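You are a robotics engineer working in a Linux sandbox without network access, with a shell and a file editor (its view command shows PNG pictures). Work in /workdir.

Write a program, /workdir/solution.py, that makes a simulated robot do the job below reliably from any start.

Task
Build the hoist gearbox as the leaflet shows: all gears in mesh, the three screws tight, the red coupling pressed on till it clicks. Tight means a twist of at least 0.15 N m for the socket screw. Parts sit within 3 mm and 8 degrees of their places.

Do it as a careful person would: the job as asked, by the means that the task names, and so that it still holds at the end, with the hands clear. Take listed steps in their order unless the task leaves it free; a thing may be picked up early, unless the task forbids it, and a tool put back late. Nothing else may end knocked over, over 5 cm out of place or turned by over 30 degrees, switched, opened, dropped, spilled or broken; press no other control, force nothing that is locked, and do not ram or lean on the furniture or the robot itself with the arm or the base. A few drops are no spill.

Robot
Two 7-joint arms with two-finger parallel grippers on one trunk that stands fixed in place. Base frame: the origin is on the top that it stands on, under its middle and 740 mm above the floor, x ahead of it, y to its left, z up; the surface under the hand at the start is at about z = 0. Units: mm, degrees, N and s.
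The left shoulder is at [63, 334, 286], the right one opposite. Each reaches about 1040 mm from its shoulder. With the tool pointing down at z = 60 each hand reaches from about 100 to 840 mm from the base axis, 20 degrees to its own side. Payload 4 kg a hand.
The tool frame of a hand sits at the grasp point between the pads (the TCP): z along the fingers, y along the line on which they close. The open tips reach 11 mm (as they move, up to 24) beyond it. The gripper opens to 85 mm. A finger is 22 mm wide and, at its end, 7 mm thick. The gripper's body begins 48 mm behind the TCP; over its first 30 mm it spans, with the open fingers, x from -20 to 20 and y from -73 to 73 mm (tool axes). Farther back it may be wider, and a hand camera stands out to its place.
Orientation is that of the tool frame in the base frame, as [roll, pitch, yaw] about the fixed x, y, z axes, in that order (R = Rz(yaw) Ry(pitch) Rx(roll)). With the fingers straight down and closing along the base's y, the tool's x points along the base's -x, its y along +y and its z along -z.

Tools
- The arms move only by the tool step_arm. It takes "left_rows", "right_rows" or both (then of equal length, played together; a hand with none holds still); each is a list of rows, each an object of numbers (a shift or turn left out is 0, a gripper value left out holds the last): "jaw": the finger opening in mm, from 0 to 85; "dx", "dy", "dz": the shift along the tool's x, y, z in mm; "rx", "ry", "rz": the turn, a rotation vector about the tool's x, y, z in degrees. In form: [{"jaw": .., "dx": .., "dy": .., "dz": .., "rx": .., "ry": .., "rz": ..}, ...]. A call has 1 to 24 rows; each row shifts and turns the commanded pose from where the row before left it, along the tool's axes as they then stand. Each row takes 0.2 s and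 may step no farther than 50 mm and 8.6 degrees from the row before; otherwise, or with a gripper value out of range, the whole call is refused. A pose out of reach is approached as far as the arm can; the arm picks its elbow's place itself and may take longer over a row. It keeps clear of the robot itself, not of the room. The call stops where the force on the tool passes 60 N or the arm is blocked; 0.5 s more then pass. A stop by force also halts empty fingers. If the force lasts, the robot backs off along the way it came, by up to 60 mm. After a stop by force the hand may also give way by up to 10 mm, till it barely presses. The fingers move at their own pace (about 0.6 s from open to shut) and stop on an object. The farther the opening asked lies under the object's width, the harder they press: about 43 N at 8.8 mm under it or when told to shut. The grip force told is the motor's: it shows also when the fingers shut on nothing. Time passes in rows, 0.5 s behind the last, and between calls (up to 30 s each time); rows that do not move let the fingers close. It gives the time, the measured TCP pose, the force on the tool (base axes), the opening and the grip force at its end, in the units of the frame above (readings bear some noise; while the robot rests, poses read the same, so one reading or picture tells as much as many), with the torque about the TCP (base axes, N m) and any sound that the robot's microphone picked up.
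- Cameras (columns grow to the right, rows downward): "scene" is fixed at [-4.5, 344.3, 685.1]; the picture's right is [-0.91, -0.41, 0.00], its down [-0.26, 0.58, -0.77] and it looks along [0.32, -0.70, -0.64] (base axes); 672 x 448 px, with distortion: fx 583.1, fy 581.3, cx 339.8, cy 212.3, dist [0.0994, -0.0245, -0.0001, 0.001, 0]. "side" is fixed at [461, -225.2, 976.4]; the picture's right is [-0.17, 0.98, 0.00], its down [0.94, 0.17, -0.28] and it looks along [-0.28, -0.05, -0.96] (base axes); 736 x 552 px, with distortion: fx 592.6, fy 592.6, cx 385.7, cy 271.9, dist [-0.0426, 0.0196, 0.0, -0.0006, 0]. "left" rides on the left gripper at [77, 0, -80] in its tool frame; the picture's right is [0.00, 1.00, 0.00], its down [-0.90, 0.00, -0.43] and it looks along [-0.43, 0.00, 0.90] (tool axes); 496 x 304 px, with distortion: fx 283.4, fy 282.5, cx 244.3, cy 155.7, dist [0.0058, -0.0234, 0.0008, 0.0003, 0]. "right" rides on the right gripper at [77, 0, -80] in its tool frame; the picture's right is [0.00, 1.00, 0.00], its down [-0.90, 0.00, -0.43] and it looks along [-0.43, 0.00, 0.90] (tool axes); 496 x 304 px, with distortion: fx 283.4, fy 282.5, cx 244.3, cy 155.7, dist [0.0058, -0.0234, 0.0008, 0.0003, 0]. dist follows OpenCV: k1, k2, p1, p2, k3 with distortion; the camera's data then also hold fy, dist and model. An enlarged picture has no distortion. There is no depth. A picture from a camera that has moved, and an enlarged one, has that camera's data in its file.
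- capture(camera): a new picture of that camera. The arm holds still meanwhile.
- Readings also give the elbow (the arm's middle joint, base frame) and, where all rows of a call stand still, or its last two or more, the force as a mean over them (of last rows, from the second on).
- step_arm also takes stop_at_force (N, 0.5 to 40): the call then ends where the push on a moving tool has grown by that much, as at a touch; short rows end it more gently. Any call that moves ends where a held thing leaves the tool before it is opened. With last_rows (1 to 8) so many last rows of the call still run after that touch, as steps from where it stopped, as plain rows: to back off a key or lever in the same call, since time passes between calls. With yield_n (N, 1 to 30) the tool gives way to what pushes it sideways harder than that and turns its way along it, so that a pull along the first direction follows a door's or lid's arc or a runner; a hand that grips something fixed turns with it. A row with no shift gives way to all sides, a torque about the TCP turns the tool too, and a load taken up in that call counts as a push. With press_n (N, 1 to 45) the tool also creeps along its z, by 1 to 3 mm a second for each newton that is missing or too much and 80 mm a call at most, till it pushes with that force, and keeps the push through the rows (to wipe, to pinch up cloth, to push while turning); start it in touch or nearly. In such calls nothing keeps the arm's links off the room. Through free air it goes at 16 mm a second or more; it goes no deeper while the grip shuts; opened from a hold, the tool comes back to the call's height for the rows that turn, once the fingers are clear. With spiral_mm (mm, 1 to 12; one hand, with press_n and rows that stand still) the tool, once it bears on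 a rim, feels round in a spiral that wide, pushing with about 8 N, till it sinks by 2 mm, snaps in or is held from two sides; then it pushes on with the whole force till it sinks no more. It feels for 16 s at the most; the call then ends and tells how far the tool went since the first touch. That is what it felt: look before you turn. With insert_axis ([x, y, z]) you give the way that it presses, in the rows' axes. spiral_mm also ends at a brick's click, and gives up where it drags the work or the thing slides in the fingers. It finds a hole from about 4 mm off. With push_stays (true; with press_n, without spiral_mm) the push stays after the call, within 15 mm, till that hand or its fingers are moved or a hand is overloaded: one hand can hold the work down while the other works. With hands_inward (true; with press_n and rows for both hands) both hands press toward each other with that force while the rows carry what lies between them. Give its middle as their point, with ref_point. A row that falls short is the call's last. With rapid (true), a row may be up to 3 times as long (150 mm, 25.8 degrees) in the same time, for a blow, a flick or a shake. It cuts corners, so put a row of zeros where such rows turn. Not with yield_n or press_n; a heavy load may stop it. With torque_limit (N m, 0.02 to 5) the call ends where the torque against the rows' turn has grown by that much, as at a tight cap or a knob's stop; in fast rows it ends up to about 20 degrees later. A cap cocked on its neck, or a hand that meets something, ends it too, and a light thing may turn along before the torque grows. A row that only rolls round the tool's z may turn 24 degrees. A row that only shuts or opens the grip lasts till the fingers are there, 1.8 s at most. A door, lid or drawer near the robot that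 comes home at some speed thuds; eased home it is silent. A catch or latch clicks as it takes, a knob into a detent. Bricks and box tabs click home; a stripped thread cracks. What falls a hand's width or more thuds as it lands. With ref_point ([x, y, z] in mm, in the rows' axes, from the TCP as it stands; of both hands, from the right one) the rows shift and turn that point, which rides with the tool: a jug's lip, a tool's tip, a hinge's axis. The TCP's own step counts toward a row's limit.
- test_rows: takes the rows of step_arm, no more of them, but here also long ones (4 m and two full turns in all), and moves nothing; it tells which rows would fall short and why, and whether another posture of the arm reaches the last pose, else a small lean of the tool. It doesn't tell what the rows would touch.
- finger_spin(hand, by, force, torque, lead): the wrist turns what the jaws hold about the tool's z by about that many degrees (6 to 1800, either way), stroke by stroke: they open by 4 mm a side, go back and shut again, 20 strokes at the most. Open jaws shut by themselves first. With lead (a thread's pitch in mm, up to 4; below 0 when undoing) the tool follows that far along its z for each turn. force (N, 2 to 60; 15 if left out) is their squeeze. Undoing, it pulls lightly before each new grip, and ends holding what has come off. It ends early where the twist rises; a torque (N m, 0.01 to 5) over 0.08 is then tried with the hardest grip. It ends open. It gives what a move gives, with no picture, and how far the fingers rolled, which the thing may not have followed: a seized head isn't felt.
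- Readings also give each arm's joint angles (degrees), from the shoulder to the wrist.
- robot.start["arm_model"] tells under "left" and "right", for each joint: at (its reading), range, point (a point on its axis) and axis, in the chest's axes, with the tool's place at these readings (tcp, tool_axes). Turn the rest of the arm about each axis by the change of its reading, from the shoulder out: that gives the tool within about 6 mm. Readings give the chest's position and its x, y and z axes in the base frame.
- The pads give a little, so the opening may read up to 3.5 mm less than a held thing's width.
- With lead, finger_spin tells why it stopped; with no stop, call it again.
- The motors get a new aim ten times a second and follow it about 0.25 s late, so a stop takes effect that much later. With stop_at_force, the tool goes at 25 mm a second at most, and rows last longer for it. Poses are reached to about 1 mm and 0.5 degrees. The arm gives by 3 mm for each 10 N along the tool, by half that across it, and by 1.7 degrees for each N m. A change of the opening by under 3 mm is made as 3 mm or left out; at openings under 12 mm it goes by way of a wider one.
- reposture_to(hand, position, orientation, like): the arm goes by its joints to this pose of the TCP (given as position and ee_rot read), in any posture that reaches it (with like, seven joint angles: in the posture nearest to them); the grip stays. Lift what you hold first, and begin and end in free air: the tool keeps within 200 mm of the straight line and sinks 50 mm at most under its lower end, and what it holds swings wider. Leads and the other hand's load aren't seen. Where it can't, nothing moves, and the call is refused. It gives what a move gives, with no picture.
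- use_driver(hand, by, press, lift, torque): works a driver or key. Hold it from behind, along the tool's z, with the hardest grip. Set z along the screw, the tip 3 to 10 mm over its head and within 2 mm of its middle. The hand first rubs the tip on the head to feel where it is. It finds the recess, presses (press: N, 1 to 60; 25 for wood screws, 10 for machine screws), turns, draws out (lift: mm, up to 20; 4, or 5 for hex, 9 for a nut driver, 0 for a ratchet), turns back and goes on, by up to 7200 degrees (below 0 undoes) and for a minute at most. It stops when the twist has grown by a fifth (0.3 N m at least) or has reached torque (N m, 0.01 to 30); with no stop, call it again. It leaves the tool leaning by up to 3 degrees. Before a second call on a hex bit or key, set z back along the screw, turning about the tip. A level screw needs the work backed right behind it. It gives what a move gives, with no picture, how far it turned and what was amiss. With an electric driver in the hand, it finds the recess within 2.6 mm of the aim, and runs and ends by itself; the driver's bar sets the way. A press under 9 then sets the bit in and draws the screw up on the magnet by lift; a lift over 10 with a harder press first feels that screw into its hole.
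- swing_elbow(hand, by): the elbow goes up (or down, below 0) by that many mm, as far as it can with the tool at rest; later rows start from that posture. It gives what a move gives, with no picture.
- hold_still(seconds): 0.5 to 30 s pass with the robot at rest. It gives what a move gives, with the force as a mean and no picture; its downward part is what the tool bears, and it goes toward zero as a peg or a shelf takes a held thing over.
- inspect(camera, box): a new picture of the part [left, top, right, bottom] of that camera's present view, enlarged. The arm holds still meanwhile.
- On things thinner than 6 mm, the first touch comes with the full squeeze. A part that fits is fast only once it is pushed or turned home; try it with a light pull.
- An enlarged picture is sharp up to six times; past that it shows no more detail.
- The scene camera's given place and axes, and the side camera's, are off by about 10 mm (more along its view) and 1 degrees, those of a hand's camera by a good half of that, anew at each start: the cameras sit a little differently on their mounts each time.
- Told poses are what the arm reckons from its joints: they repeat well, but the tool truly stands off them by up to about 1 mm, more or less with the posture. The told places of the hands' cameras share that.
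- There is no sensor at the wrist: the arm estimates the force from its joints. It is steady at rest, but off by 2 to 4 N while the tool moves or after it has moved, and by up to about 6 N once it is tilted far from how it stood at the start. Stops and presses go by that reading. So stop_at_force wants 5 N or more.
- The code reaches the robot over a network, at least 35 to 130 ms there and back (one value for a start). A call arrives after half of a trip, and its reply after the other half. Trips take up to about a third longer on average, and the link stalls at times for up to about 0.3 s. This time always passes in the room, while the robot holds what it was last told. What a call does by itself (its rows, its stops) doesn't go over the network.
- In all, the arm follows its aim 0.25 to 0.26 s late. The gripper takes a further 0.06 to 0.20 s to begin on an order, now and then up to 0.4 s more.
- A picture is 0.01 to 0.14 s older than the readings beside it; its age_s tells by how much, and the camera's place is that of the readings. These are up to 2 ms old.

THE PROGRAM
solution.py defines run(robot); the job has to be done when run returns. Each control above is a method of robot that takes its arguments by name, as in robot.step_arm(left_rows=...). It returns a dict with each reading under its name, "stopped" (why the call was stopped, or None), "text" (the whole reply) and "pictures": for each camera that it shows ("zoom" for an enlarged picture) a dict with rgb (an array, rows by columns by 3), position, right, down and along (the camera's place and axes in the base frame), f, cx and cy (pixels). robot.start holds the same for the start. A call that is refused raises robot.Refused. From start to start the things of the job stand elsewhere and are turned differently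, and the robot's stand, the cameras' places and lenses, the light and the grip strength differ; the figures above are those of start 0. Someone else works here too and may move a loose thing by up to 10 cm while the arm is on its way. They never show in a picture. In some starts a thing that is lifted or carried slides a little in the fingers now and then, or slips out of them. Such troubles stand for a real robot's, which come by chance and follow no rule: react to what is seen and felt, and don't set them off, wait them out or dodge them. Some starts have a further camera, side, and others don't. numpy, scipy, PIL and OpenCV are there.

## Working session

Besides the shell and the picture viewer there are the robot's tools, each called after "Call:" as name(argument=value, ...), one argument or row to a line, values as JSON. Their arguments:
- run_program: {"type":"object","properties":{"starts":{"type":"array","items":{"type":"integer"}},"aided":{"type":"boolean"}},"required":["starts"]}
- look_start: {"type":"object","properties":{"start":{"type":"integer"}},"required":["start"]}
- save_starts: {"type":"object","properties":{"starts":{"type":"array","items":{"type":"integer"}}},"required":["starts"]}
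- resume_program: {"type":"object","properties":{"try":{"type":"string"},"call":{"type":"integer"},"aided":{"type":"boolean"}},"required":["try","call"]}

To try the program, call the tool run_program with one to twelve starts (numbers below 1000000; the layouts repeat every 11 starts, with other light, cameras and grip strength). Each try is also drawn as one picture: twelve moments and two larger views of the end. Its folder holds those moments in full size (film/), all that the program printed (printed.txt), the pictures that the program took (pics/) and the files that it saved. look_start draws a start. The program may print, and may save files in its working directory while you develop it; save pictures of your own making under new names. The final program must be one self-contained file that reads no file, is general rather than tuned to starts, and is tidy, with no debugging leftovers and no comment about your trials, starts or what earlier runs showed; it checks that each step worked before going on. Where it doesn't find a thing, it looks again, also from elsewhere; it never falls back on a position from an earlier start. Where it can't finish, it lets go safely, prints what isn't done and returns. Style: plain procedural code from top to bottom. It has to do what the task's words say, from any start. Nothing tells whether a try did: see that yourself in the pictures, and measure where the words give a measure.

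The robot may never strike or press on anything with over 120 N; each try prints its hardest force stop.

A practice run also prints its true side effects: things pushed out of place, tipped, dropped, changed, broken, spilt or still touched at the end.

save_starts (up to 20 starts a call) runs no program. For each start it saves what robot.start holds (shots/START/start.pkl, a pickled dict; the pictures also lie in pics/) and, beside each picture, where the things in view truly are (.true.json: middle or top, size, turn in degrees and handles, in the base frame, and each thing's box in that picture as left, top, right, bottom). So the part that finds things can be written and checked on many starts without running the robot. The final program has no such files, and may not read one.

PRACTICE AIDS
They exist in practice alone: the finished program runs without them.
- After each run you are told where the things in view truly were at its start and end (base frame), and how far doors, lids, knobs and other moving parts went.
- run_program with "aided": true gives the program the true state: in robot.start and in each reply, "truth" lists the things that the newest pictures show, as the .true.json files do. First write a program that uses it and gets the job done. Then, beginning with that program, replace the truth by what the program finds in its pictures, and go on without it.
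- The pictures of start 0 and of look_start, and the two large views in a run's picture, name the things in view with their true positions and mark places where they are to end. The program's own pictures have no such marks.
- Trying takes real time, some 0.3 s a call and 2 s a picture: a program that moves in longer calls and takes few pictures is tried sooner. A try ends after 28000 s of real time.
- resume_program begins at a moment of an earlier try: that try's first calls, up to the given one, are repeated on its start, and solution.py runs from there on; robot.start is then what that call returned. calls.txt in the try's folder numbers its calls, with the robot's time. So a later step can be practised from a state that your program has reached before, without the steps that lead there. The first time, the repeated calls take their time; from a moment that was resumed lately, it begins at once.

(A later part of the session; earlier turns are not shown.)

```bash
cd /workdir && cat src/f_steps.py; cat dev/build.py; ls dev
```

```text
# ---------------------------------------------------------------- the leaflet's steps

STROKE, THREAD_PITCH, SCREW_OPENING = 24.0, 1.25, 17.0
TIGHT = 0.22  # N m; the 0.15 asked for and a margin for the reading's noise


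def on_housing(radius, angle, z):
    return S['housing']['p'] + S['housing']['R'] @ (radius * heading(angle)) + z * UP


def free_seat(kind, places):
    """The first of these places (radius, angle) on the housing that has no part of this kind yet."""
    return on_housing(*places[len(parts_of(kind, True))], FLOOR)


def left_on_seat(robot, kind, seat):
    """The part that a try which went wrong has left on this seat all the same, or None."""
    for part in parts_of(kind, False):
        if flat(part['p'] - seat) < 25 and part['shape'] is KINDS[kind]:
            side = bearing(seat - S['housing']['p']) if kind == 'screw' else azimuth(seat)
            travel(robot, seat + (part['shape']['height'] + 65) * UP, hand_axes(side), 60)
            if height_over_seat(robot, part, seat) is not None:
                S['stale'] = False
                return None if part.pop('stuck', False) else part
    return None


def set_on_seat(robot, kind, seat, yaws, entry, bite, release, twist, force):
    part = left_on_seat(robot, kind, seat)
    if not part:
        part = take(robot, kind)
        if not work_in(robot, bring_over(robot, seat, yaws, entry, release), bite, release, twist, force):
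            raise Retry('it does not go in')
        let_go(robot, 5)
    return part


def put_in(robot, kind, seat, yaws, entry, bite, release, twist=0.0, force=30):
    part, felt = set_on_seat(robot, kind, seat, yaws, entry, bite, release, twist, force), np.inf
    for force in (30, 40, 50, 50, None):
        height = height_over_seat(robot, part, seat)
        if height is None and (force != 30 or 'press' not in KINDS[kind]):
            raise Retry('it is not at its place')
        off = np.inf if height is None else max(min(height, felt), 0.7 * KINDS[kind]['height'] * flat(part['R'][:, 2]))
        last = force is None or 'press' not in KINDS[kind]
        if off < (1.8 if last else 1.0):
            return part
        if last:
            part['stuck'] = True
            raise Retry('it does not go home')
        felt = abs(press_down(robot, part, seat, force))


def fit_bush(robot):
    seat = free_seat('bush', [(0, 0), (PIN_CIRCLE, 0), (PIN_CIRCLE, 120), (PIN_CIRCLE, 240)])
    return put_in(robot, 'bush', seat, range(0, 360, 10), PIN_TOP, 30, FLOOR)


def fit_ring(robot):
    return put_in(robot, 'ring', on_housing(0, 0, FLOOR), range(0, 360, 4), 22, 19, FLOOR, 1.0)


def fit_planet(robot):
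    seat = free_seat('planet', [(PIN_CIRCLE, 0), (PIN_CIRCLE, 120), (PIN_CIRCLE, 240)])
    towards = bearing(seat - S['housing']['p'])
    yaw = towards - 24 * ((towards - bearing(parts_of('ring')[0]['R'][:, 0])) * 42 / 360 + 0.5)
    return put_in(robot, 'planet', seat, yaw + np.arange(0, 360, 24), 34, 31, 27, 3.0, 12)


def fit_sun(robot):
    phases = []
    for planet in parts_of('planet'):
        towards = bearing(planet['p'] - S['housing']['p'])
        phases.append(towards - 30 * (0.5 - (towards + 180 - bearing(planet['R'][:, 0])) / 24))
    yaw = bearing(sum(heading(12 * phase) for phase in phases)) / 12
    note('sun phases', wrap(np.array(phases) - yaw, 30))  #dbg
    return put_in(robot, 'sun', on_housing(0, 0, FLOOR), yaw + np.arange(0, 360, 30), PIN_TOP, 31, FLOOR, 4.0, 38)


def fit_cover(robot):
    yaws = bearing(S['housing']['R'][:, 0]) + np.array([60, 180, 300])
    return put_in(robot, 'cover', on_housing(0, 0, FLOOR), yaws, SHAFT_TOP, 19, FLOOR, 0.5)


def screw_grip(seat, height, angle):
    """The tool's pose on a screw that stands so high over its seat; at angle 0 the fingers face away from the cover."""
    side = bearing(seat - S['housing']['p']) + angle
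    lift = max(height, 0.3) + KINDS['screw']['grip'] + finger_tip(KINDS['screw']['width'])
    return seat + lift * UP + SCREW_ASIDE * heading(side), hand_axes(side)


def drive_screw(robot, seat, height):
    """Turns the screw in by short strokes, since the cover leaves the fingers little room, and follows it down."""
    poses, jaws, sink = [], [], THREAD_PITCH * STROKE / 180
    for _ in range(int(np.clip(height / sink + 6, 6, 24))):
        poses += [screw_grip(seat, height, STROKE * end) for end in (-1, 0, 1, 1, 1, 0)]
        height -= sink
        poses += [screw_grip(seat, height, -STROKE)] * 2
        jaws += [SCREW_OPENING, None, None, None, 0, None, None, None]
    move(robot, *poses[0])
    play(robot, poses, jaws, rapid=True)
    set_jaws(robot, SCREW_OPENING)


def screw_twist(robot, seat):
    """One slow stroke. Gives the greatest twist in N m, from the torque reading and from how far the wrist gives."""
    move(robot, *screw_grip(seat, 0, STROKE))
    slack, twists = turn_of(tool()[1] @ S['aim'][1].T)[2], []
    set_jaws(robot, 0)
    for angle in np.linspace(STROKE, -STROKE, 11)[1:]:
        move(robot, *screw_grip(seat, 0, angle))
        give = turn_of(tool()[1] @ S['aim'][1].T)[2] - slack
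        twists.append((S['reading']['right_torque'][2] + give / 1.7) / 2)
    set_jaws(robot, SCREW_OPENING)
    note('twists', slack, np.array(twists))  #dbg
    return np.convolve(twists, [0.5, 0.5]).max()


def fit_screw(robot):
    seat = free_seat('screw', [(SCREW_CIRCLE, 60), (SCREW_CIRCLE, 180), (SCREW_CIRCLE, 300)])
    part = left_on_seat(robot, 'screw', seat)
    if part:
        travel(robot, *screw_grip(part['p'] * [1, 1, 0] + FLOOR * UP, part['p'][2] - FLOOR, 0), SCREW_OPENING)
    else:
        part = take(robot, 'screw')
        yaw = bearing(seat - S['housing']['p']) + bearing(held_pose()[1][:, 0]) - side_of(tool()[1])
        goal = bring_over(robot, seat, [yaw], LUG_TOP, BOSS_TOP)
        if not work_in(robot, goal, LUG_TOP - 4, BOSS_TOP - 0.5, 0, 8):
            raise Retry('it does not go in')
        move(robot, *screw_grip(seat, foot_height() - FLOOR - 0.8, -STROKE))
        part['p'], part['R'] = held_pose()
        S['held'] = None
        set_jaws(robot, SCREW_OPENING)
    for _ in range(12):
        height = height_over_seat(robot, part, seat)
        if height is None:
            rise(robot, 20)
            height = height_over_seat(robot, part, seat)
        if height is None:
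            raise Retry('it is not in its hole')
        seat = np.r_[part['p'][:2], FLOOR]
        if height < 2.8 and screw_twist(robot, seat) > TIGHT:
            rise(robot, 35)
            return part
        drive_screw(robot, seat, height)
    raise Failed('it does not get tight')


def fit_coupling(robot):
    seat, yaws = on_housing(0, 0, COUPLING_SEAT), bearing(S['housing']['R'][:, 0]) + np.array([0, 120, 240])
    S['clicked'] &= S['tries'] > 0
    part = set_on_seat(robot, 'coupling', seat, yaws, SHAFT_TOP, SHAFT_TOP - 4, COUPLING_SEAT + 4, 0, 12)
    if height_over_seat(robot, part, seat) is None:
        raise Retry('it is not at its place')
    for _ in range(3):
        if press_down(robot, part, seat, 40) < 1.5 and S['clicked']:
            return part
    raise Failed('it did not click')


STEPS = dict(bush=fit_bush, ring=fit_ring, planet=fit_planet, sun=fit_sun, cover=fit_cover, screw=fit_screw,
             coupling=fit_coupling)


def recover(robot):
    """Gets clear of the work after a try that went wrong, and empties the hand."""
    S['aim'], S['stale'] = tool(), True
    if has_slipped():
        note('DROPPED', S['held']['kind'], tool()[0])  #dbg
        S['held']['p'], S['held']['R'] = held_pose()
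        S['held'] = None
        checkpoint('drop' + str(S['reading']['time_s']))  #dbg
    rise(robot, 30, 6)
    if S['held']:
        put_back(robot)


def with_retries(robot, step):
    why = None
    for S['tries'] in range(9):
        try:
            if why:
                recover(robot)
            return step(robot)
        except Retry as trouble:
            why = trouble
            note('RETRY', why)  #dbg
    raise Failed(why)


def stand_back(robot):
    """Puts down what is still held and takes the hand away from the work."""
    if S['held']:
        recover(robot)
    travel(robot, *lookouts()[1], 85)


def build(robot):
    with_retries(robot, find_housing)
    with_retries(robot, calibrate)
    with_retries(robot, survey)
    checkpoint('survey')  #dbg
    assemble(robot)


def assemble(robot):
    for kind, step in STEPS.items():
        while len(parts_of(kind, True)) < KINDS[kind]['count']:
            with_retries(robot, step)['home'] = True
            checkpoint(kind + str(len(parts_of(kind, True))))  #dbg


def run(robot):
    get_ready(robot)
    try:
        build(robot)
        print('The gearbox is built.')
    except (Failed, robot.Refused) as why:
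        print(f'Stopped: {why}. Not fitted:',
              ', '.join(kind for kind in STEPS if len(parts_of(kind, True)) < KINDS[kind]['count']))
    try:
        with_retries(robot, stand_back)
    except (Failed, robot.Refused) as why:
        print(f'The hand could not be taken clear: {why}.')
"""build.py final | dev MAIN [STATE.pkl]"""
import sys, glob, base64, zlib, re
src=''.join(open(f).read() for f in sorted(glob.glob('/workdir/src/*.py')))
if sys.argv[1]=='final':
    src=''.join(l for l in src.splitlines(True) if not l.rstrip().endswith('#dbg')).rstrip()+'\n'
else:
    hooks=open('/workdir/dev/hooks.py').read()
    if len(sys.argv)>3:
        hooks=hooks.replace('_STATE = None','_STATE = %r'%base64.b64encode(zlib.compress(open(sys.argv[3],'rb').read())).decode())
        import pickle; print('resume at call',pickle.load(open(sys.argv[3],'rb'))[1])
    src+='\n'+hooks+'\n'+open('/workdir/dev/'+sys.argv[2]+'.py').read()
compile(src,'solution.py','exec')
open('/workdir/solution.py','w').write(src)
ba.py
ba2.py
build.py
ed.py
he1.pkl
he12.pkl
hooks.py
lib0.py
mont.py
mounts.pkl
off.py
p1.py
p2.py
p3.py
p4.py
p5.py
parts.py
parts2.py
parts3.py
pk.py
prof.py
rows.pkl
sum.py
t_all.py
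t_find.py
t_flip.py
t_play.py
t_reach.py
t_round.py
t_screw.py
t_screw2.py
t_steps.py
t_sun.py
t_survey.py
t_topple.py
vis0.py
x1.py
x2.py
x3.py
x4.py
x5.py
x6.py
x7.py
x8.py
x9.py
y1.py
y2.py
y3.py
y4.py
y5.py
y6.py
y7.py
```

```bash
cd /workdir && cat src/a_shapes.py src/b_motion.py
```

```text
"""Builds the hoist gearbox with the right arm and its hand camera. Units: mm, degrees, N."""
import contextlib
import itertools

import cv2
import numpy as np
from scipy.optimize import least_squares
from scipy.spatial.transform import Rotation

UP = np.array([0.0, 0.0, 1.0])
LEVEL = np.eye(3)
S = {}  # what is known so far: readings, camera correction, housing, parts


class Failed(Exception):
    """A step that cannot be done."""


class Retry(Exception):
    """A try that went wrong and may be made again."""


# ---------------------------------------------------------------- geometry

def turn(vector):
    return Rotation.from_rotvec(vector, degrees=True).as_matrix()


def turn_of(R):
    return Rotation.from_matrix(R).as_rotvec(degrees=True)


def yawed(angle):
    return turn(UP * angle)


def heading(angle):
    return np.array([np.cos(np.radians(angle)), np.sin(np.radians(angle)), 0.0])


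def bearing(v):
    return np.degrees(np.arctan2(v[1], v[0]))


def wrap(angle, period=360.0):
    return (angle + period / 2) % period - period / 2


def flat(v):
    return np.hypot(v[..., 0], v[..., 1])


def joined(outer, inner):
    """A pose given in the frame of another pose, in that one's frame."""
    return outer[0] + outer[1] @ inner[0], outer[1] @ inner[1]


def inverse(pose):
    return -pose[0] @ pose[1], pose[1].T


def unit(v):
    return v / np.linalg.norm(v)


def tilt(R):
    return np.degrees(np.arccos(np.clip(R[2, 2], -1, 1)))


# ---------------------------------------------------------------- shapes of the parts
# An outline is an array of rows [point, tangent] in a part's frame, whose origin is the middle of its foot.

def circle(radius, z, middle=(0, 0, 0)):
    a = np.linspace(0, 2 * np.pi, int(16 + 2 * radius), endpoint=False)
    return np.stack([middle[0] + radius * np.cos(a), middle[1] + radius * np.sin(a), z + 0 * a,
                     -np.sin(a), np.cos(a), 0 * a], 1)


def line(a, b, count):
    a, b = np.array(a, float), np.array(b, float)
    points = a + (b - a) * (np.arange(count)[:, None] + 0.5) / count
    return np.hstack([points, np.tile((b - a) / np.linalg.norm(b - a), (count, 1))])


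def moved(outline, p, R):
    return np.hstack([outline[:, :3] @ R.T + p, outline[:, 3:] @ R.T])


def repeated(outline, count, start=0.0):
    return np.vstack([moved(outline, 0, yawed(start + 360 * i / count)) for i in range(count)])


def chain(corners, z, count):
    return np.vstack([line((*a, z), (*b, z), count) for a, b in zip(corners, corners[1:])])


def teeth(count, z, flank):
    """A gear's top outline; flank lists (radius, half thickness) from a tooth's root to its tip."""
    corners = [(r, -w) for r, w in flank] + flank[::-1]
    corners.append((yawed(360 / count) @ [flank[0][0], -flank[0][1], 0])[:2])
    return repeated(chain(corners, z, 1), count)


def circles(profile, middle=(0, 0, 0)):
    return np.vstack([circle(radius, z, middle) for radius, z in profile])


def posts(circle_radius, start, radius, top):
    return [(*circle_radius * heading(start + angle)[:2], 0, radius, top) for angle in (0, 120, 240)]


PIN_CIRCLE, SCREW_CIRCLE = 33.75, 82.9
FLOOR, PIN_TOP, BOSS_TOP, LUG_TOP, COUPLING_SEAT, SHAFT_TOP = 16.0, 33.2, 24.0, 32.0, 76.0, 92.2
RACK = 10.0  # the height of a screw's foot in the rack
SCREW_ASIDE = 6.5  # how far the pads' middle is from a screw's axis
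PIN = circles([(3.8, PIN_TOP), (5.0, 32.0)])
BOSS = circles([(4.05, 23.1), (4.95, BOSS_TOP), (10.2, BOSS_TOP), (11.0, 23.1)], (SCREW_CIRCLE, 0, 0))
LUG = circles([(4.5, 15.1), (5.4, 16.0), (10.2, 16.0), (11.0, 15.2)], (SCREW_CIRCLE, 0, 0))
LIP = circles([(64.1, 21.0), (66.0, 20.8), (71.0, FLOOR)])
DOG = chain([(5.6, -4), (13.6, -4), (13.6, 4), (5.6, 4), (5.6, -4)], 28.6, 4)
GREY = ((-0.25, -0.28, -9), (0.22, 0.2, 9))

# edges: the outline that a picture shows; rounds: cylinders (radius, from z, to z) that hide edges and show side lines.
# solids: rings (x, y, inner radius, outer radius, top) to keep clear of.
# pitch: the turn after which the part looks the same; 0 stands for a round part.
# skin: circles on its surface; tone: limits of their log red/green, green/blue and brightness.
# hint: the score in a wide view that is worth a close look; proof: the agreement needed in that.
# width: between the jaws; grip: the finger tips' height over its foot; press: the opening and height for pushing on it.
# spare: how much higher they may be, where that is little.
# sides: the first bearing of a grip and the step to the next; aside: where the pads' middle goes, if not on the axis.
KINDS = {
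    'housing': dict(
        edges=np.vstack([PIN, repeated(moved(PIN, [PIN_CIRCLE, 0, 0], LEVEL), 3), repeated(BOSS, 3, 60)]), rounds=[],
        solids=[(0, 0, 0, 71, FLOOR), (0, 0, 62.6, 67, 21), (0, 0, 0, 5, PIN_TOP), *posts(PIN_CIRCLE, 0, 5, PIN_TOP),
                *posts(SCREW_CIRCLE, 60, 11, BOSS_TOP), *posts(83.5, 0, 9, 12.5), *posts(80, 0, 12, 5.5),
                *posts(91.5, 4.3, 6, 5.5), *posts(91.5, -4.3, 6, 5.5)],
        pitch=120, radius=72, height=34, skin=[(50, FLOOR)], tone=((-0.17, -0.19, -9), GREY[1]), hint=0.3, proof=0.5),
    'cover': dict(
        edges=np.vstack([circles([(7.5, 53.3), (8.4, 54.2), (18.2, 54.2), (19.1, 53.3), (70.3, 32)]), repeated(LUG, 3)]),
        rounds=[(19.1, 32.0, 53.3), (70.8, 0.0, 31.2)],
        solids=[(0, 0, 0, 71, 32), (0, 0, 0, 19.1, 54.2), *posts(SCREW_CIRCLE, 0, 11, 16)],
        pitch=120, radius=71, height=54.2, skin=[(45, 32)], tone=((-2, -2, -9), (0.05, -0.05, 9)), hint=0.42, proof=0.45,
        count=1, width=38.2, grip=35, sides=(60, 120), press=(20, 54.2)),
    'ring': dict(
        edges=np.vstack([teeth(42, 18, [(55.74, 2.75), (53.07, 1.72), (50.6, 0.84)]), circle(62.25, 18)]), rounds=[],
        solids=[(0, 0, 50.6, 62.3, 18)],
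        pitch=360 / 42, radius=62.3, height=18, skin=[(59, 18)], tone=GREY, hint=0.33, proof=0.5,
        count=1, width=12.4, grip=6.5, sides=(90, 360 / 42), aside=[(0, 56.07), (0, -56.07)]),
    'planet': dict(
        edges=np.vstack([teeth(15, 16, [(15.75, 2.0), (18.4, 1.75), (21.1, 0.72)]), circle(8.15, 16)]), rounds=[],
        solids=[(0, 0, 0, 21.1, 16)],
        pitch=24, radius=21.1, height=16, skin=[(12, 16)], tone=GREY, hint=0.42, proof=0.5,
        count=3, width=41.9, grip=8, sides=(90, 12), press=(19, 16)),
    'coupling': dict(
        edges=np.vstack([circles([(14.6, 21.1), (15.0, 20.4), (15.0, 0.7)]), repeated(DOG, 3)]),
        rounds=[(15.0, 0.7, 20.4)], solids=[(0, 0, 0, 15, 29)],
        pitch=120, radius=15, height=29, skin=[(11, 21)], tone=((0.35, -9, -9), (9, 0.4, 9)), hint=0.35, proof=0.4,
        count=1, width=30, grip=5, press=(0, 29)),
    'sun': dict(
        edges=np.vstack([teeth(12, 16, [(12.04, 2.0), (14.75, 1.73), (17.3, 0.74)]),
                         circles([(5.8, 76.2), (7.0, 75.0), (10.3, 24.2), (11.5, 22.9)])]),
        rounds=[(7.0, 24.2, 75.0), (11.5, 16.0, 22.9)], solids=[(0, 0, 0, 17.3, 24), (0, 0, 0, 7, 76.2)],
        pitch=30, radius=17.3, height=76.2, skin=[(4, 76), (7, 50), (12, 16)], tone=GREY, hint=0.3, proof=0.5,
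        count=1, width=14, grip=25, press=(26, 16)),
    'screw': dict(
        edges=circles([(6.25, 24.0), (3.7, 24.1), (6.5, 16.2)]), rounds=[(6.5, 16.2, 23.6), (3.9, 9.0, 16.0)],
        solids=[(0, 0, 0, 6.5, 24)],
        pitch=0, radius=6.5, height=24, skin=[(5, 24), (6, 20)], tone=((-0.3, -0.35, -9), (0.4, 0.45, 0)),
        hint=0.6, proof=0.5, count=3, width=13, grip=17.5, spare=3, aside=[(SCREW_ASIDE, 0)]),
    'bush': dict(
        edges=circles([(8.0, 15.4), (7.15, 16.3), (6.1, 16.3), (5.25, 15.4), (8.0, 0.8)]), rounds=[(8.0, 0.8, 15.4)],
        solids=[(0, 0, 0, 8, 16.3)],
        pitch=0, radius=8, height=16.3, skin=[(6.6, 16.3), (8, 10), (8, 5)], tone=((0.02, 0.12, -1), (0.6, 2, 1)),
        hint=0.52, proof=0.5, count=4, width=16, grip=4.5, press=(11, 16.3)),
}


def toppled(upright, angle, foot, middle, profile, lines=(), **changes):
    """The shape of a part that has toppled by the angle towards its frame's x, with its foot's middle at this height.
    The frame stands on the table, under the point of the part's axis that is given by middle."""
    body = np.array([-middle * np.sin(np.radians(angle)), 0, foot]), turn([0, angle, 0])
    discs = [(body[0] + z * body[1][:, 2], radius) for radius, low, high in profile
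             for z in np.linspace(low + min(radius / 2, 4), high - min(radius / 2, 4), 2 + int((high - low) / radius))]
    rings = [(p[0], 0, 0, radius, p[2] + (radius if angle < 180 else 4)) for p, radius in discs]
    shape = dict(upright, body=body, becomes=upright, rounds=profile, solids=rings, pitch=360, grip=2.5,
                 sides=(0, 180 if angle < 180 else 10), aside=[(0, 0)],
                 edges=circles([*((radius, z) for radius, *ends in profile for z in ends), *lines]),
                 radius=max(abs(x) + radius for x, _, _, radius, _ in rings), height=max(ring[4] for ring in rings))
    return shape | changes


# body: the pose in the frame of the part that edges, rounds and skin belong to. becomes: its shape after a quarter turn.
# pinch: the x and z of the finger tips for that turn.
LYING_COUPLING = toppled(KINDS['coupling'], 90, 15, 11, [(15, 0.5, 21), (12, 21, 28.6)], [(15, 16.3), (7.3, 0)], pinch=(0, 11))
LYING_SCREW = toppled(KINDS['screw'], 78, 3.6, 16, [(3.9, 1.2, 16), (6.5, 16, 24)], [(3, 0)], pinch=(-2, 10), spare=0)
TOPPLED = dict(
    bush=[toppled(KINDS['bush'], 90, 8, 8.1, [(8, 0.8, 15.4), (7.15, 0, 16.2)], [(5.3, -0.1), (5.3, 16.3)], pitch=180,
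                  pinch=(-1.5, 9.7), sides=(0, 90), spare=0)],
    planet=[toppled(KINDS['planet'], 90, 20.8, 8, [(20.5, 0, 16)], pitch=180, pinch=(1.5, 12))],
    sun=[toppled(KINDS['sun'], 99.7, 19.6, 38, [(17, 0, 16), (11.5, 16, 23.6), (7, 23.6, 76)], pinch=(0, 11.5))],
    screw=[LYING_SCREW, toppled(KINDS['screw'], 180, 24, 0, LYING_SCREW['rounds'], [(3, 0)], pitch=0, pinch=(4, 11),
                                width=7.8, grip=10, becomes=LYING_SCREW)],
    coupling=[LYING_COUPLING, toppled(KINDS['coupling'], 180, 29, 0, [(15, 0.3, 21)], [(7.3, 0)], pitch=0, pinch=(-4, 14),
                                      grip=10, becomes=LYING_COUPLING)])


def body_of(shape):
    return shape.get('body', (np.zeros(3), LEVEL))


def on_side(shape):
    return 'body' in shape and shape['pitch'] > 0


def extent(shape):
    return max(shape['radius'], flat(shape['edges']).max())
# ---------------------------------------------------------------- the hand and the room round it
# side: the bearing of the hand camera from the tool. lean: the tool's tilt about the jaws' closing line,
# above 0 with the camera on top. A part is a dict of its kind, shape, position p and axes R.

WRIST_LENGTH, ELBOW_FOLD = 309.0, 250.0  # TCP to wrist; the least distance of wrist and shoulder


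def hand_axes(side, lean=0.0):
    return yawed(side) @ turn([0, -lean, 0]) @ np.diag([1.0, -1.0, -1.0])


def side_of(R):
    return bearing(R[:, 1]) + 90


def tool(hand='right'):
    reading = S['reading']
    return (np.array(reading[hand + '_position'], float),
            Rotation.from_euler('xyz', reading[hand + '_ee_rot'], degrees=True).as_matrix())


def finger_tip(opening):
    """How far the finger tips reach beyond the TCP."""
    return 24.0 - 57 + np.sqrt(57 ** 2 - (opening / 2 - 5.5) ** 2)


def azimuth(p):
    return bearing(p - S['shoulder'])


def beside_base(radius, around, z):
    return S['shoulder'] * [1, 1, 0] + radius * heading(around) + z * UP


def twist_of(p, R):
    """About the angle of the arm's last joint in this pose."""
    return wrap(side_of(R) - azimuth(p))


def wrist_room(p, R):
    """How much farther the wrist is from the shoulder than the folded elbow allows."""
    return np.linalg.norm(p - WRIST_LENGTH * R[:, 2] - S['shoulder']) - ELBOW_FOLD


def in_reach(p, R):
    """Whether the joints allow the pose, with the wrist and elbow well away from the trunk and the other arm."""
    aside = azimuth(p - WRIST_LENGTH * R[:, 2]) - azimuth(p)
    return wrist_room(p, R) > 6 and abs(twist_of(p, R)) < 130 and (aside < 15 or azimuth(p) + 2 * aside < 100)


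def box_points(spans, spacing):
    """Points along the edges of a box."""
    grid = np.stack(np.meshgrid(*(np.linspace(a, b, int(abs(b - a) / spacing) + 2) for a, b in spans)), -1).reshape(-1, 3)
    return grid[np.isclose(grid[:, :, None], spans).any(2).sum(1) >= 2]


def hand_points(narrow, wide):
    """Points on the hand, in the tool frame, that take in the fingers from the one opening to the other."""
    tip, inner, outer = finger_tip(narrow), narrow / 2, wide / 2
    finger = np.vstack([box_points([(-11, 11), (inner, outer + 7.5), (tip - 11, tip)], 5),
                        box_points([(-11, 11), (inner, outer + 13.5), (tip - 36, tip - 11)], 9),
                        box_points([(-20, 20), (inner, outer + 31), (-78, tip - 36)], 14)])
    return np.vstack([finger, finger * [1, -1, 1], box_points([(-20, 20), (-20, 20), (-55, -48)], 7),
                      box_points([(-56, 40), (-40, 40), (-170, -55)], 16),
                      box_points([(40, 102), (-22, 22), (-112, -76)], 12),
                      box_points([(-36, 36), (-36, 36), (-WRIST_LENGTH, -170)], 30)])


def pose_of(part):
    return part['p'], part['R']


def part_points(shape):
    """Points round a part's foot, in its own frame."""
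    return np.vstack([circle(outer, 0, (x, y, 0))[::3, :3] for x, y, _, outer, _ in shape['solids']])


def solids(without=None, doubt=0.0):
    """The known things as upright rings (x, y, inner radius, outer radius, top), the arm's own column first.
    Loose parts are widened by the doubt, since someone may have moved them."""
    rings = [(*S['shoulder'][:2], 0, 52, 300)]
    for part in S['parts']:
        if part is not without:
            for x, y, inner, outer, top in part['shape']['solids']:
                middle = part['p'] + part['R'] @ [x, y, top]
                extra = 0 if part['home'] else doubt
                rings.append((*middle[:2], inner - extra, outer + extra, middle[2]))
    return np.array(rings)


def clearances(points, rings):
    """Each point's distance from the rings."""
    r = flat(points[:, None, :2] - rings[:, :2])
    sideways = np.maximum(r - rings[:, 3], np.where(rings[:, 2] > 0, rings[:, 2] - r, -np.inf))
    return np.maximum(sideways, points[:, 2:] - rings[:, 4]).min(1)


def hand_clearance(points, rings):
    """The hand's distance from the rings, and from the leaflet that leans back behind the farthest part."""
    return min(clearances(points, rings).min(), (S['far edge'] + 0.5 * points[:, 2] - points[:, 0]).min())


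# ---------------------------------------------------------------- moving the arm

def rows_along(start, poses):
    """Rows that lead through the poses, in the steps that the arm takes. Also gives the pose where they end."""
    rows, (p, R) = [], start
    for p_next, R_next in poses:
        shift, rotation = np.round(R.T @ (p_next - p), 1), np.round(turn_of(R.T @ R_next), 2)
        rows.append(dict(zip(('dx', 'dy', 'dz', 'rx', 'ry', 'rz'), map(float, np.r_[shift, rotation]))))
        p, R = p + R @ shift, R @ turn(rotation)
    return rows, (p, R)


def between(start, end, step, angle=8.0):
    (p0, R0), (p1, R1) = start, end
    rotation = turn_of(R1 @ R0.T)
    count = max(1, int(np.ceil(max(np.linalg.norm(p1 - p0) / step, np.linalg.norm(rotation) / angle))))
    return [(p0 + (p1 - p0) * t, turn(rotation * t) @ R0) for t in np.arange(1, count + 1) / count]


def has_slipped():
    return S['held'] and S['reading']['right_opening'] < S['held']['width'] - 4.5


def play(robot, poses, jaws=(), **options):
    """Runs the right hand through the poses. Gives why it was stopped, or None."""
    for first in range(0, len(poses), 24):
        rows, end = rows_along(S['aim'], poses[first:first + 24])
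        for row, jaw in zip(rows, jaws[first:]):
            if jaw is not None:
                row['jaw'] = float(jaw)
        reading = S['reading'] = robot.step_arm(right_rows=rows, **options)
        S['aim'] = tool() if reading['stopped'] or 'press_n' in options else end
        S['clicked'] |= 'snap' in reading['text'] or 'click' in reading['text']
        note_reply(reading, options)  #dbg
        if has_slipped():
            raise Retry('it slipped out of the fingers')
        if reading['stopped']:
            return reading['stopped']
    return None


def move(robot, p, R=None, step=25.0, **options):
    return play(robot, between(S['aim'], (p, S['aim'][1] if R is None else R), step), **options)


def rise(robot, height, step=15.0):
    return move(robot, S['aim'][0] + height * UP, step=step)


def set_jaws(robot, opening):
    play(robot, [S['aim']], [opening])
    return S['reading']['right_opening']


def swing(start, end, step):
    """Poses that lead straight across, but round the arm's base, so that neither elbow nor last joint meets its limit."""
    r0, r1 = radii = [flat(p - S['shoulder']) for p, _ in (start, end)]
    ends = np.array([np.r_[azimuth(p), p[2], twist_of(p, R), turn_of(yawed(-azimuth(p)) @ R @ hand_axes(twist_of(p, R)).T)]
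                     for p, R in (start, end)])
    last_joint = S['reading']['right_joint angles'][6]
    ends[0, 2] = last_joint + wrap(ends[0, 2] - last_joint)
    span = ends[1] - ends[0]
    length = np.linalg.norm([r1 - r0, np.radians(span[0]) * max(radii), span[1]])
    count = max(1, int(np.ceil(max(length / step, np.linalg.norm([span[0] + span[2], *span[3:]]) / 7.5))))
    poses = [start]
    for t in np.arange(1, count) / count:
        around, z, twist, *tilted = ends[0] + span * t
        whole, done, left = np.array([1, t, 1 - t]) * np.sinc(span[0] / 180 * np.array([1, t, 1 - t]))
        radius = max(min(radii), r0 * r1 * whole / (r0 * done + r1 * left))
        p, R = beside_base(radius, around, z), yawed(around) @ turn(tilted) @ hand_axes(twist)
        while wrist_room(p, R) < 3:
            p = p + 2 * heading(around)
        poses += between(poses[-1], (p, R), min(48, 1.4 * step), 8.4)
    return (poses + between(poses[-1], end, min(48, 1.4 * step), 8.4))[1:]


def cross(robot, p, R, jaws=None):
    """Goes up as far as the things on the way make it needful, and across until the hand is over the pose."""
    held, (p0, R0), opening = S['held'], S['aim'], S['reading']['right_opening']
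    hand = hand_points(*sorted([opening, opening if jaws is None else jaws]))
    load = part_points(held['shape']) @ held['in hand'][1].T + held['in hand'][0] if held else hand[:1]
    rings, step = solids(held, 100)[1:], 26 if held else 45
    for height in np.arange(min(p0[2], p[2]), 330, 6):
        start, end = (np.r_[p0[:2], max(p0[2], height)], R0), (np.r_[p[:2], max(p[2], height)], R)
        clouds = (np.vstack([hand, load]) @ Rq.T + q for q, Rq in [start] + swing(start, end, 15))
        if all(cloud[:, 2].min() > 22 and (not len(rings) or clearances(cloud, rings).min() > 8) for cloud in clouds):
            break
    up = between(S['aim'], start, step / 2)
    check_arrival(play(robot, up + swing(start, end, step), [None] * len(up) + [jaws]), end[0])


def come_down(robot, p, R):
    if S['aim'][0][2] > p[2] + 0.5:
        check_arrival(move(robot, p, R, 5, stop_at_force=14), p)
    if np.linalg.norm(tool()[0] - p) > 2 and not S['held']:
        S['aim'] = tool()
        move(robot, p, R)


def check_arrival(stopped, p):
    if stopped or np.linalg.norm(tool()[0] - p) > 8:
        S['stale'] = True
        raise Retry(f'the hand did not get to its place ({stopped})')


def travel(robot, p, R, jaws=None):
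    cross(robot, p, R, jaws)
    come_down(robot, p, R)


def settle(robot, p, R, point, within):
    """Comes down to the pose, and anew until this point of the tool frame is measured near enough to its place."""
    R_aim, wanted, lags = R @ tool()[1].T @ S['aim'][1], p + R @ point, []
    for _ in range(5):
        lags.append(S['aim'][0] - tool()[0] + (S['aim'][1] - tool()[1]) @ point)
        p_aim = wanted + np.mean(lags[1:] or lags, 0) - R_aim @ point
        play(robot, between(S['aim'], (p_aim + 6 * UP, R_aim), 12) + [(p_aim + z * UP, R_aim) for z in (6, 3, 0)])
        if flat(wanted - tool()[0] - tool()[1] @ point) < within:
            return


def mind_elbow(robot, limit=50):
    """Brings the elbow back over the arm, high up and aside, if it has wandered off or the wrist has flipped over."""
    for radius, z, lean in ((330, 300, 12), (430, 240, 35), (500, 260, 55)):
        joints = S['reading']['right_joint angles']
        if (abs(joints[2]) > limit or abs(joints[4]) > 100) and not S['held']:
            p, R = beside_base(radius, -45, z), hand_axes(-45, lean)
            with contextlib.suppress(Retry):
                travel(robot, p, R)
            if tool()[0][2] > 200:
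                with contextlib.suppress(robot.Refused):
                    S['reading'] = robot.reposture_to(
                        hand='right', position=p.tolist(), like=[-45, -5, 0, 114, 0, 59, 0],
                        orientation=Rotation.from_matrix(R).as_euler('xyz', degrees=True).tolist())
                    note_reply(S['reading'], 'reposture')  #dbg
                    limit = 50
            S['aim'] = tool()


def park_left_arm(robot):
    p, R = tool('left')
    shoulder = np.array(robot.start['arm_model']['left']['point'][0]) * [1, 1, 0]
    around = bearing(p - shoulder)
    poses = [(p, R)]
    for t in np.linspace(0.25, 1, 4):
        goal = shoulder + 330 * heading(around + (30 - around) * t) + 390 * UP
        poses += between(poses[-1], (goal, yawed((30 - around) * t) @ R), 45)
    rows, _ = rows_along(poses[0], poses[1:])
    for first in range(0, len(rows), 24):
        S['reading'] = robot.step_arm(left_rows=rows[first:first + 24])
```

```bash
cd /workdir && cat src/c_vision.py
```

```text
# ---------------------------------------------------------------- seeing
# A view is an enlarged picture of the hand camera with its corrected place (eye) and axes.

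def place_camera(view):
    view['eye'] = view['told_eye'] + view['told_axes'] @ S['mount'][:3]
    view['axes'] = view['told_axes'] @ turn(S['mount'][3:])


def project(view, points):
    d = (points - view['eye']) @ view['axes']
    return d[..., :2] / np.maximum(d[..., 2:], 1.0) * view['f'] + view['centre']


def pixels_per_mm(view, p):
    return view['f'] / max((p - view['eye']) @ view['axes'][:, 2], 50.0)


def sample(image, uv):
    uv = np.clip(uv, -9000, 9000).astype(np.float32)
    return cv2.remap(image, uv[..., 0], uv[..., 1], cv2.INTER_LINEAR)


def look(robot, point=None, radius=None):
    """A view of the ball round the point, or else of all that the hand camera sees."""
    p, R = tool()
    lens = S['lens']
    size = np.array(lens['size'], float)
    box = np.r_[0, 0, size]
    if point is not None:
        wide = dict(lens, told_eye=p + R @ lens['offset'], told_axes=R @ lens['axes'])
        place_camera(wide)
        half = size * np.clip(radius * pixels_per_mm(wide, point) / size[1], 1 / 12, 1 / 2)
        middle = np.clip(project(wide, point), half, size - half)
        box = np.r_[middle - half, middle + half]
    picture = robot.inspect(camera='right', box=[int(round(b)) for b in box])['pictures']['zoom']
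    view = dict(rgb=np.asarray(picture['rgb']), f=picture['f'], centre=np.array([picture['cx'], picture['cy']]),
                told_eye=np.array(picture['position'], float), told_axes=camera_axes(picture),
                tool=(p, R), opening=S['reading']['right_opening'])
    prepare(view)
    return view


def camera_axes(picture):
    return Rotation.from_matrix(np.stack([picture['right'], picture['down'], picture['along']], 1)).as_matrix()


def prepare(view):
    """Adds the corrected camera, the picture's gradients and the mask of what the fingers leave free."""
    place_camera(view)
    view['image'] = np.sqrt(view['rgb'].astype(np.float32) / 255 + 0.01)
    view['gradient'] = np.dstack(gradients(view['image'], max(0.8, view['f'] / 1000)))
    free = np.ones(view['rgb'].shape[:2], np.uint8)
    (p, R), half, tip = view['tool'], view['opening'] / 2, finger_tip(view['opening'])
    for sign, (thick, low, high) in itertools.product((-1, 1), ((8, 0.5, -38), (14, -12, -38), (40, -34, -55))):
        corners = np.array(list(itertools.product((-11.5, 11.5), (sign * half, sign * (half + thick)),
                                                  (tip + low, tip + high))))
        cv2.fillConvexPoly(free, cv2.convexHull(project(view, corners @ R.T + p).round().astype(np.int32)), 0)
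    view['free'] = cv2.erode(free, np.ones((5, 5)), borderValue=0).astype(np.float32)


def gradients(image, blur):
    smooth = cv2.GaussianBlur(image, (0, 0), blur)
    return cv2.Sobel(smooth, -1, 1, 0) / 8, cv2.Sobel(smooth, -1, 0, 1) / 8


def visible_edges(view, shape, p, R):
    """The shape's outline in the base frame, with its cylinders' side lines and without what they hide."""
    p, R = joined((p, R), body_of(shape))
    eye = R.T @ (view['eye'] - p)
    outline, spacing = [shape['edges']], 0.7 if on_side(shape) else 3
    for radius, low, high in shape['rounds']:
        if flat(eye) > 1.5 * radius and high - low > 7:
            for sign in (-1, 1):
                foot = radius * heading(bearing(eye) + sign * np.degrees(np.arccos(radius / flat(eye))))
                outline.append(line(foot + low * UP, foot + high * UP, int(3 + (high - low) / spacing)))
    outline = np.vstack(outline)
    rays = eye - outline[:, :3]
    shown = np.ones(len(outline), bool)
    for radius, low, high in shape['rounds']:
        limits = np.sort((np.array([[low + 0.05], [high - 0.05]]) - outline[:, 2]) / rays[:, 2], 0).clip(0, 1)
        nearest = np.clip(-(outline[:, :2] * rays[:, :2]).sum(1) / flat(rays) ** 2, *limits)
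        shown &= (limits[1] <= limits[0]) | (flat(outline[:, :3] + nearest[:, None] * rays) > radius - 0.1)
    return moved(outline[shown], p, R)


def scan(view, outline, p, R, span, res, yaws):
    """Scores the outline (part frame) at each yaw, shifted in steps of res up to span in the part's own plane.
    Its points are gathered, along their lines of sight, in as few levels as that span allows."""
    eye = R.T @ (view['eye'] - p)
    layers = np.unique(np.round(outline[:, 2] / (res * max(2, eye[2] / span))), return_inverse=True)[1]
    levels = np.bincount(layers, outline[:, 2]) / np.bincount(layers)
    turned = np.array([moved(outline, 0, yawed(yaw)) for yaw in yaws])
    slopes = (turned[..., :2] - eye[:2]) / (turned[..., 2:3] - eye[2])
    cells = np.round((turned[..., :2] + slopes * (levels[layers] - outline[:, 2])[:, None]) / res).astype(int)
    tangents = turned[..., 3:5] - slopes * turned[..., 5:]
    tx, ty = np.moveaxis(tangents, -1, 0) * flat(outline[:, 3:]) / (flat(tangents) + 1e-6)
    pad = np.abs(cells).max() + 2
    half = int(span / res) + pad
    size = (2 * half + 1,) * 2
    image = cv2.GaussianBlur(view['image'], (0, 0), max(0.1, 0.4 * res * pixels_per_mm(view, p)))
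    lens = np.array([[view['f'], 0, view['centre'][0]], [0, view['f'], view['centre'][1]], [0, 0, 1]])
    scores = np.zeros((len(yaws), *size), np.float32)
    for layer, level in enumerate(levels):
        corner = p + R @ [-half * res, -half * res, level] - view['eye']
        plane = lens @ view['axes'].T @ np.stack([R[:, 0] * res, R[:, 1] * res, corner], 1)
        warped, free = (cv2.warpPerspective(im, plane, size, flags=cv2.INTER_LINEAR | cv2.WARP_INVERSE_MAP)
                        for im in (image, view['free']))
        gx, gy = gradients(warped, 0.6)
        weight = cv2.erode(free, np.ones((3, 3))) / ((gx * gx + gy * gy).sum(2) + 0.02 ** 2)
        for field, wanted in ((gx * gx - gy * gy, ty * ty - tx * tx), (2 * gx * gy, -2 * tx * ty)):
            field = field.sum(2) * weight
            for score, cell, values in zip(scores, cells[:, layers == layer] + pad, wanted[:, layers == layer]):
                kernel = np.zeros((2 * pad + 1,) * 2, np.float32)
                np.add.at(kernel, (cell[:, 1], cell[:, 0]), values)
                score += cv2.filter2D(field, -1, kernel, borderType=cv2.BORDER_CONSTANT)
    return scores[:, pad:-pad, pad:-pad] / len(outline)


def search(view, outline, p, R, span, res, yaws, count=1, apart=10.0):
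    """The best few poses of a scan, each as (score, position, axes)."""
    scores = scan(view, outline, p, R, span, res, yaws)
    best, middle = scores.max(0), scores.shape[1] // 2
    found = []
    for _ in range(count):
        row, column = np.unravel_index(best.argmax(), best.shape)
        found.append((best[row, column], p + R @ [(column - middle) * res, (row - middle) * res, 0],
                      R @ yawed(yaws[scores[:, row, column].argmax()])))
        cv2.circle(best, (int(column), int(row)), int(apart / res), -1, -1)
    return found


def match(view, outline, reach):
    """Looks across each outline point, up to reach mm, for an edge that runs along it.
    Gives which points are in view, how strong an edge each has, where that is, and the way across it."""
    uv = project(view, outline[:, :3])
    along = project(view, outline[:, :3] + 0.1 * outline[:, 3:]) - uv
    normal = along[:, ::-1] * [1, -1] / (np.linalg.norm(along, axis=1, keepdims=True) + 1e-9)
    limit = max(1.2, reach * pixels_per_mm(view, outline[:, :3].mean(0)))
    offsets = np.linspace(-limit, limit, 25)
    g = sample(view['gradient'], uv[:, None] + offsets[:, None] * normal[:, None])
    across = np.linalg.norm(g[..., :3] * normal[:, :1, None] + g[..., 3:] * normal[:, 1:, None], axis=2)
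    peaks = (across[:, 1:-1] >= across[:, :-2]) & (across[:, 1:-1] > across[:, 2:])
    peaks &= across[:, 1:-1] > np.maximum(0.008, 0.88 * np.linalg.norm(g, axis=2)[:, 1:-1])
    merit = peaks * np.sqrt(across[:, 1:-1]) * np.exp(-(offsets[1:-1] / limit) ** 2)
    shown = sample(view['free'], uv[None])[0] > 0.5
    return shown, shown * merit.max(1), uv + offsets[1:-1][merit.argmax(1), None] * normal, normal


def misfit(view, points, targets, normals):
    """The points' distances in pixels from their edges, and how these change with the points."""
    uv = project(view, points)
    depth = (points - view['eye']) @ view['axes'][:, 2:]
    slope = np.c_[normals * view['f'], -(normals * (uv - view['centre'])).sum(1)] / depth
    return ((uv - targets) * normals).sum(1), slope @ view['axes'].T


def robust_step(errors, jacobian, drift, slack, width):
    """A Gauss-Newton step with outliers weighted down; slack says how far each unknown may drift."""
    weights = 1 / (1 + (errors / width) ** 2)
    stiffness = 1 / (np.asarray(slack, float) + 1e-4) ** 2
    return -np.linalg.solve((jacobian.T * weights) @ jacobian + np.diag(stiffness),
                            jacobian.T @ (weights * errors) + stiffness * drift)


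def fit(views, shape, p, R, slack, reaches=(1.2, 0.7, 0.45, 0.3)):
    """Refines a pose on the views' edges; slack is for shifts along and turns about the base axes."""
    p0, R0, slack = p, R, np.multiply(slack, [1, 1, 1, 1, 1, shape['pitch'] > 0])
    for reach in reaches:
        pairs = []
        for view in views:
            outline = visible_edges(view, shape, p, R)
            _, strength, targets, normals = match(view, outline, reach)
            hit = strength > 0
            pairs.append((view, (outline[hit, :3] - p) @ R, targets[hit], normals[hit]))
        width = max(0.5, 0.4 * reach * pixels_per_mm(views[0], p))
        for _ in range(4):
            errors, jacobian = [], []
            for view, points, targets, normals in pairs:
                error, slope = misfit(view, points @ R.T + p, targets, normals)
                errors.append(error)
                jacobian.append(np.c_[slope, np.radians(np.cross(points @ R.T, slope))])
            step = robust_step(np.concatenate(errors), np.vstack(jacobian), np.r_[p - p0, turn_of(R @ R0.T)],
                               slack, width)
            p, R = p + step[:3], turn(step[3:]) @ R
    return agreement(views, shape, p, R), p, R


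def agreement(views, shape, p, R, least=0.5):
    """The share of the shape's edges that the views bear out; it is low too if less than the least share shows."""
    hits = shown = total = 0
    for view in views:
        outline = visible_edges(view, shape, p, R)
        in_view, strength, _, _ = match(view, outline, 0.25)
        hits, shown, total = hits + (strength > 0).sum(), shown + in_view.sum(), total + len(outline)
    return hits / max(shown, least * total)


def sharpness(view, shape, p, R):
    return np.minimum(match(view, visible_edges(view, shape, p, R), 0.25)[1] ** 2, 0.06).mean()


def ranked(found):
    return sorted(found, key=lambda item: -item[0])


def yaws_of(shape, res, sway=180.0):
    if not shape['pitch']:
        return [0.0]
    half = min(shape['pitch'] / 2, sway)
    count = int(np.ceil(np.radians(2 * half) * extent(shape) / (1.5 * res)))
    return np.linspace(-half, half, count, endpoint=False)


def locate(view, shape, p, R, span, slack=(9, 9, 0.3, 0, 0, 9), shifts=(0,), sway=180.0):
    """Finds a shape within span and sway of a pose, which may also be off by one of the shifts. Gives the agreement
    and the pose. A part on its side is also tried a little aside, since the gleam along it passes for an edge."""
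    res = max(0.3, 1.1 / pixels_per_mm(view, p), shape['radius'] / 70)
    outline = moved(visible_edges(view, shape, p, R), -p @ R, R.T)
    _, p, R = ranked(search(view, outline, p + shift, R, span, res, yaws_of(shape, res, sway))[0] for shift in shifts)[0]
    reaches = np.array([2, 1.3, 1, 0.6]) * max(res, 0.45)
    asides = np.arange(-6, 7, 1.5) if on_side(shape) else [0]
    return max((fit([view], shape, p + aside * R[:, 1], R, slack, reaches) for aside in asides),
               key=lambda found: sharpness(view, shape, *found[1:]))


def along_sight(p, distances):
    """Shifts along the hand camera's line of sight to the point."""
    sight = p - tool()[0] - tool()[1] @ S['lens']['offset']
    return np.outer(distances, sight / np.linalg.norm(sight))


def tones(rgb, view):
    """The logarithms of red by green, of green by blue, and of green by the view's middling green."""
    red, green, blue = np.moveaxis(rgb + 2.0, -1, 0)
    return np.log(np.stack([red / green, green / blue, green / np.median(view['rgb'][..., 1])], -1))


def in_tone(shape, tone):
    return np.all((tone > shape['tone'][0]) & (tone < shape['tone'][1]), -1)


def tone_fits(view, shape, p, R):
    """Whether a part at this pose would be in plain view, and the picture has its colour there."""
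    p, R = joined((p, R), body_of(shape))
    uv = project(view, circles(shape['skin'])[:, :3] @ R.T + p)[None]
    shown = sample(view['free'], uv)[0] > 0.5
    return shown.mean() > 0.7 and in_tone(shape, tones(np.median(sample(view['rgb'], uv)[0][shown], 0), view))


def sightings(view, shape, middle, span):
    """Poses, with the shape's middle near this one, that the edges in a view from above suggest."""
    R = Rotation.align_vectors([view['eye'] - middle], [UP])[0].as_matrix()
    outline = moved(visible_edges(view, shape, middle - shape['height'] / 2 * R[:, 2], R), -middle @ R, R.T)
    res = max(0.6, shape['radius'] / 50)
    found = search(view, outline, middle, R, span, res, yaws_of(shape, 1.5 * res), 2 + int(span / 12), shape['radius'] / 2)
    return [(score, p - shape['height'] / 2 * UP, yawed(bearing(R[:, 0]))) for score, p, R in found]
```

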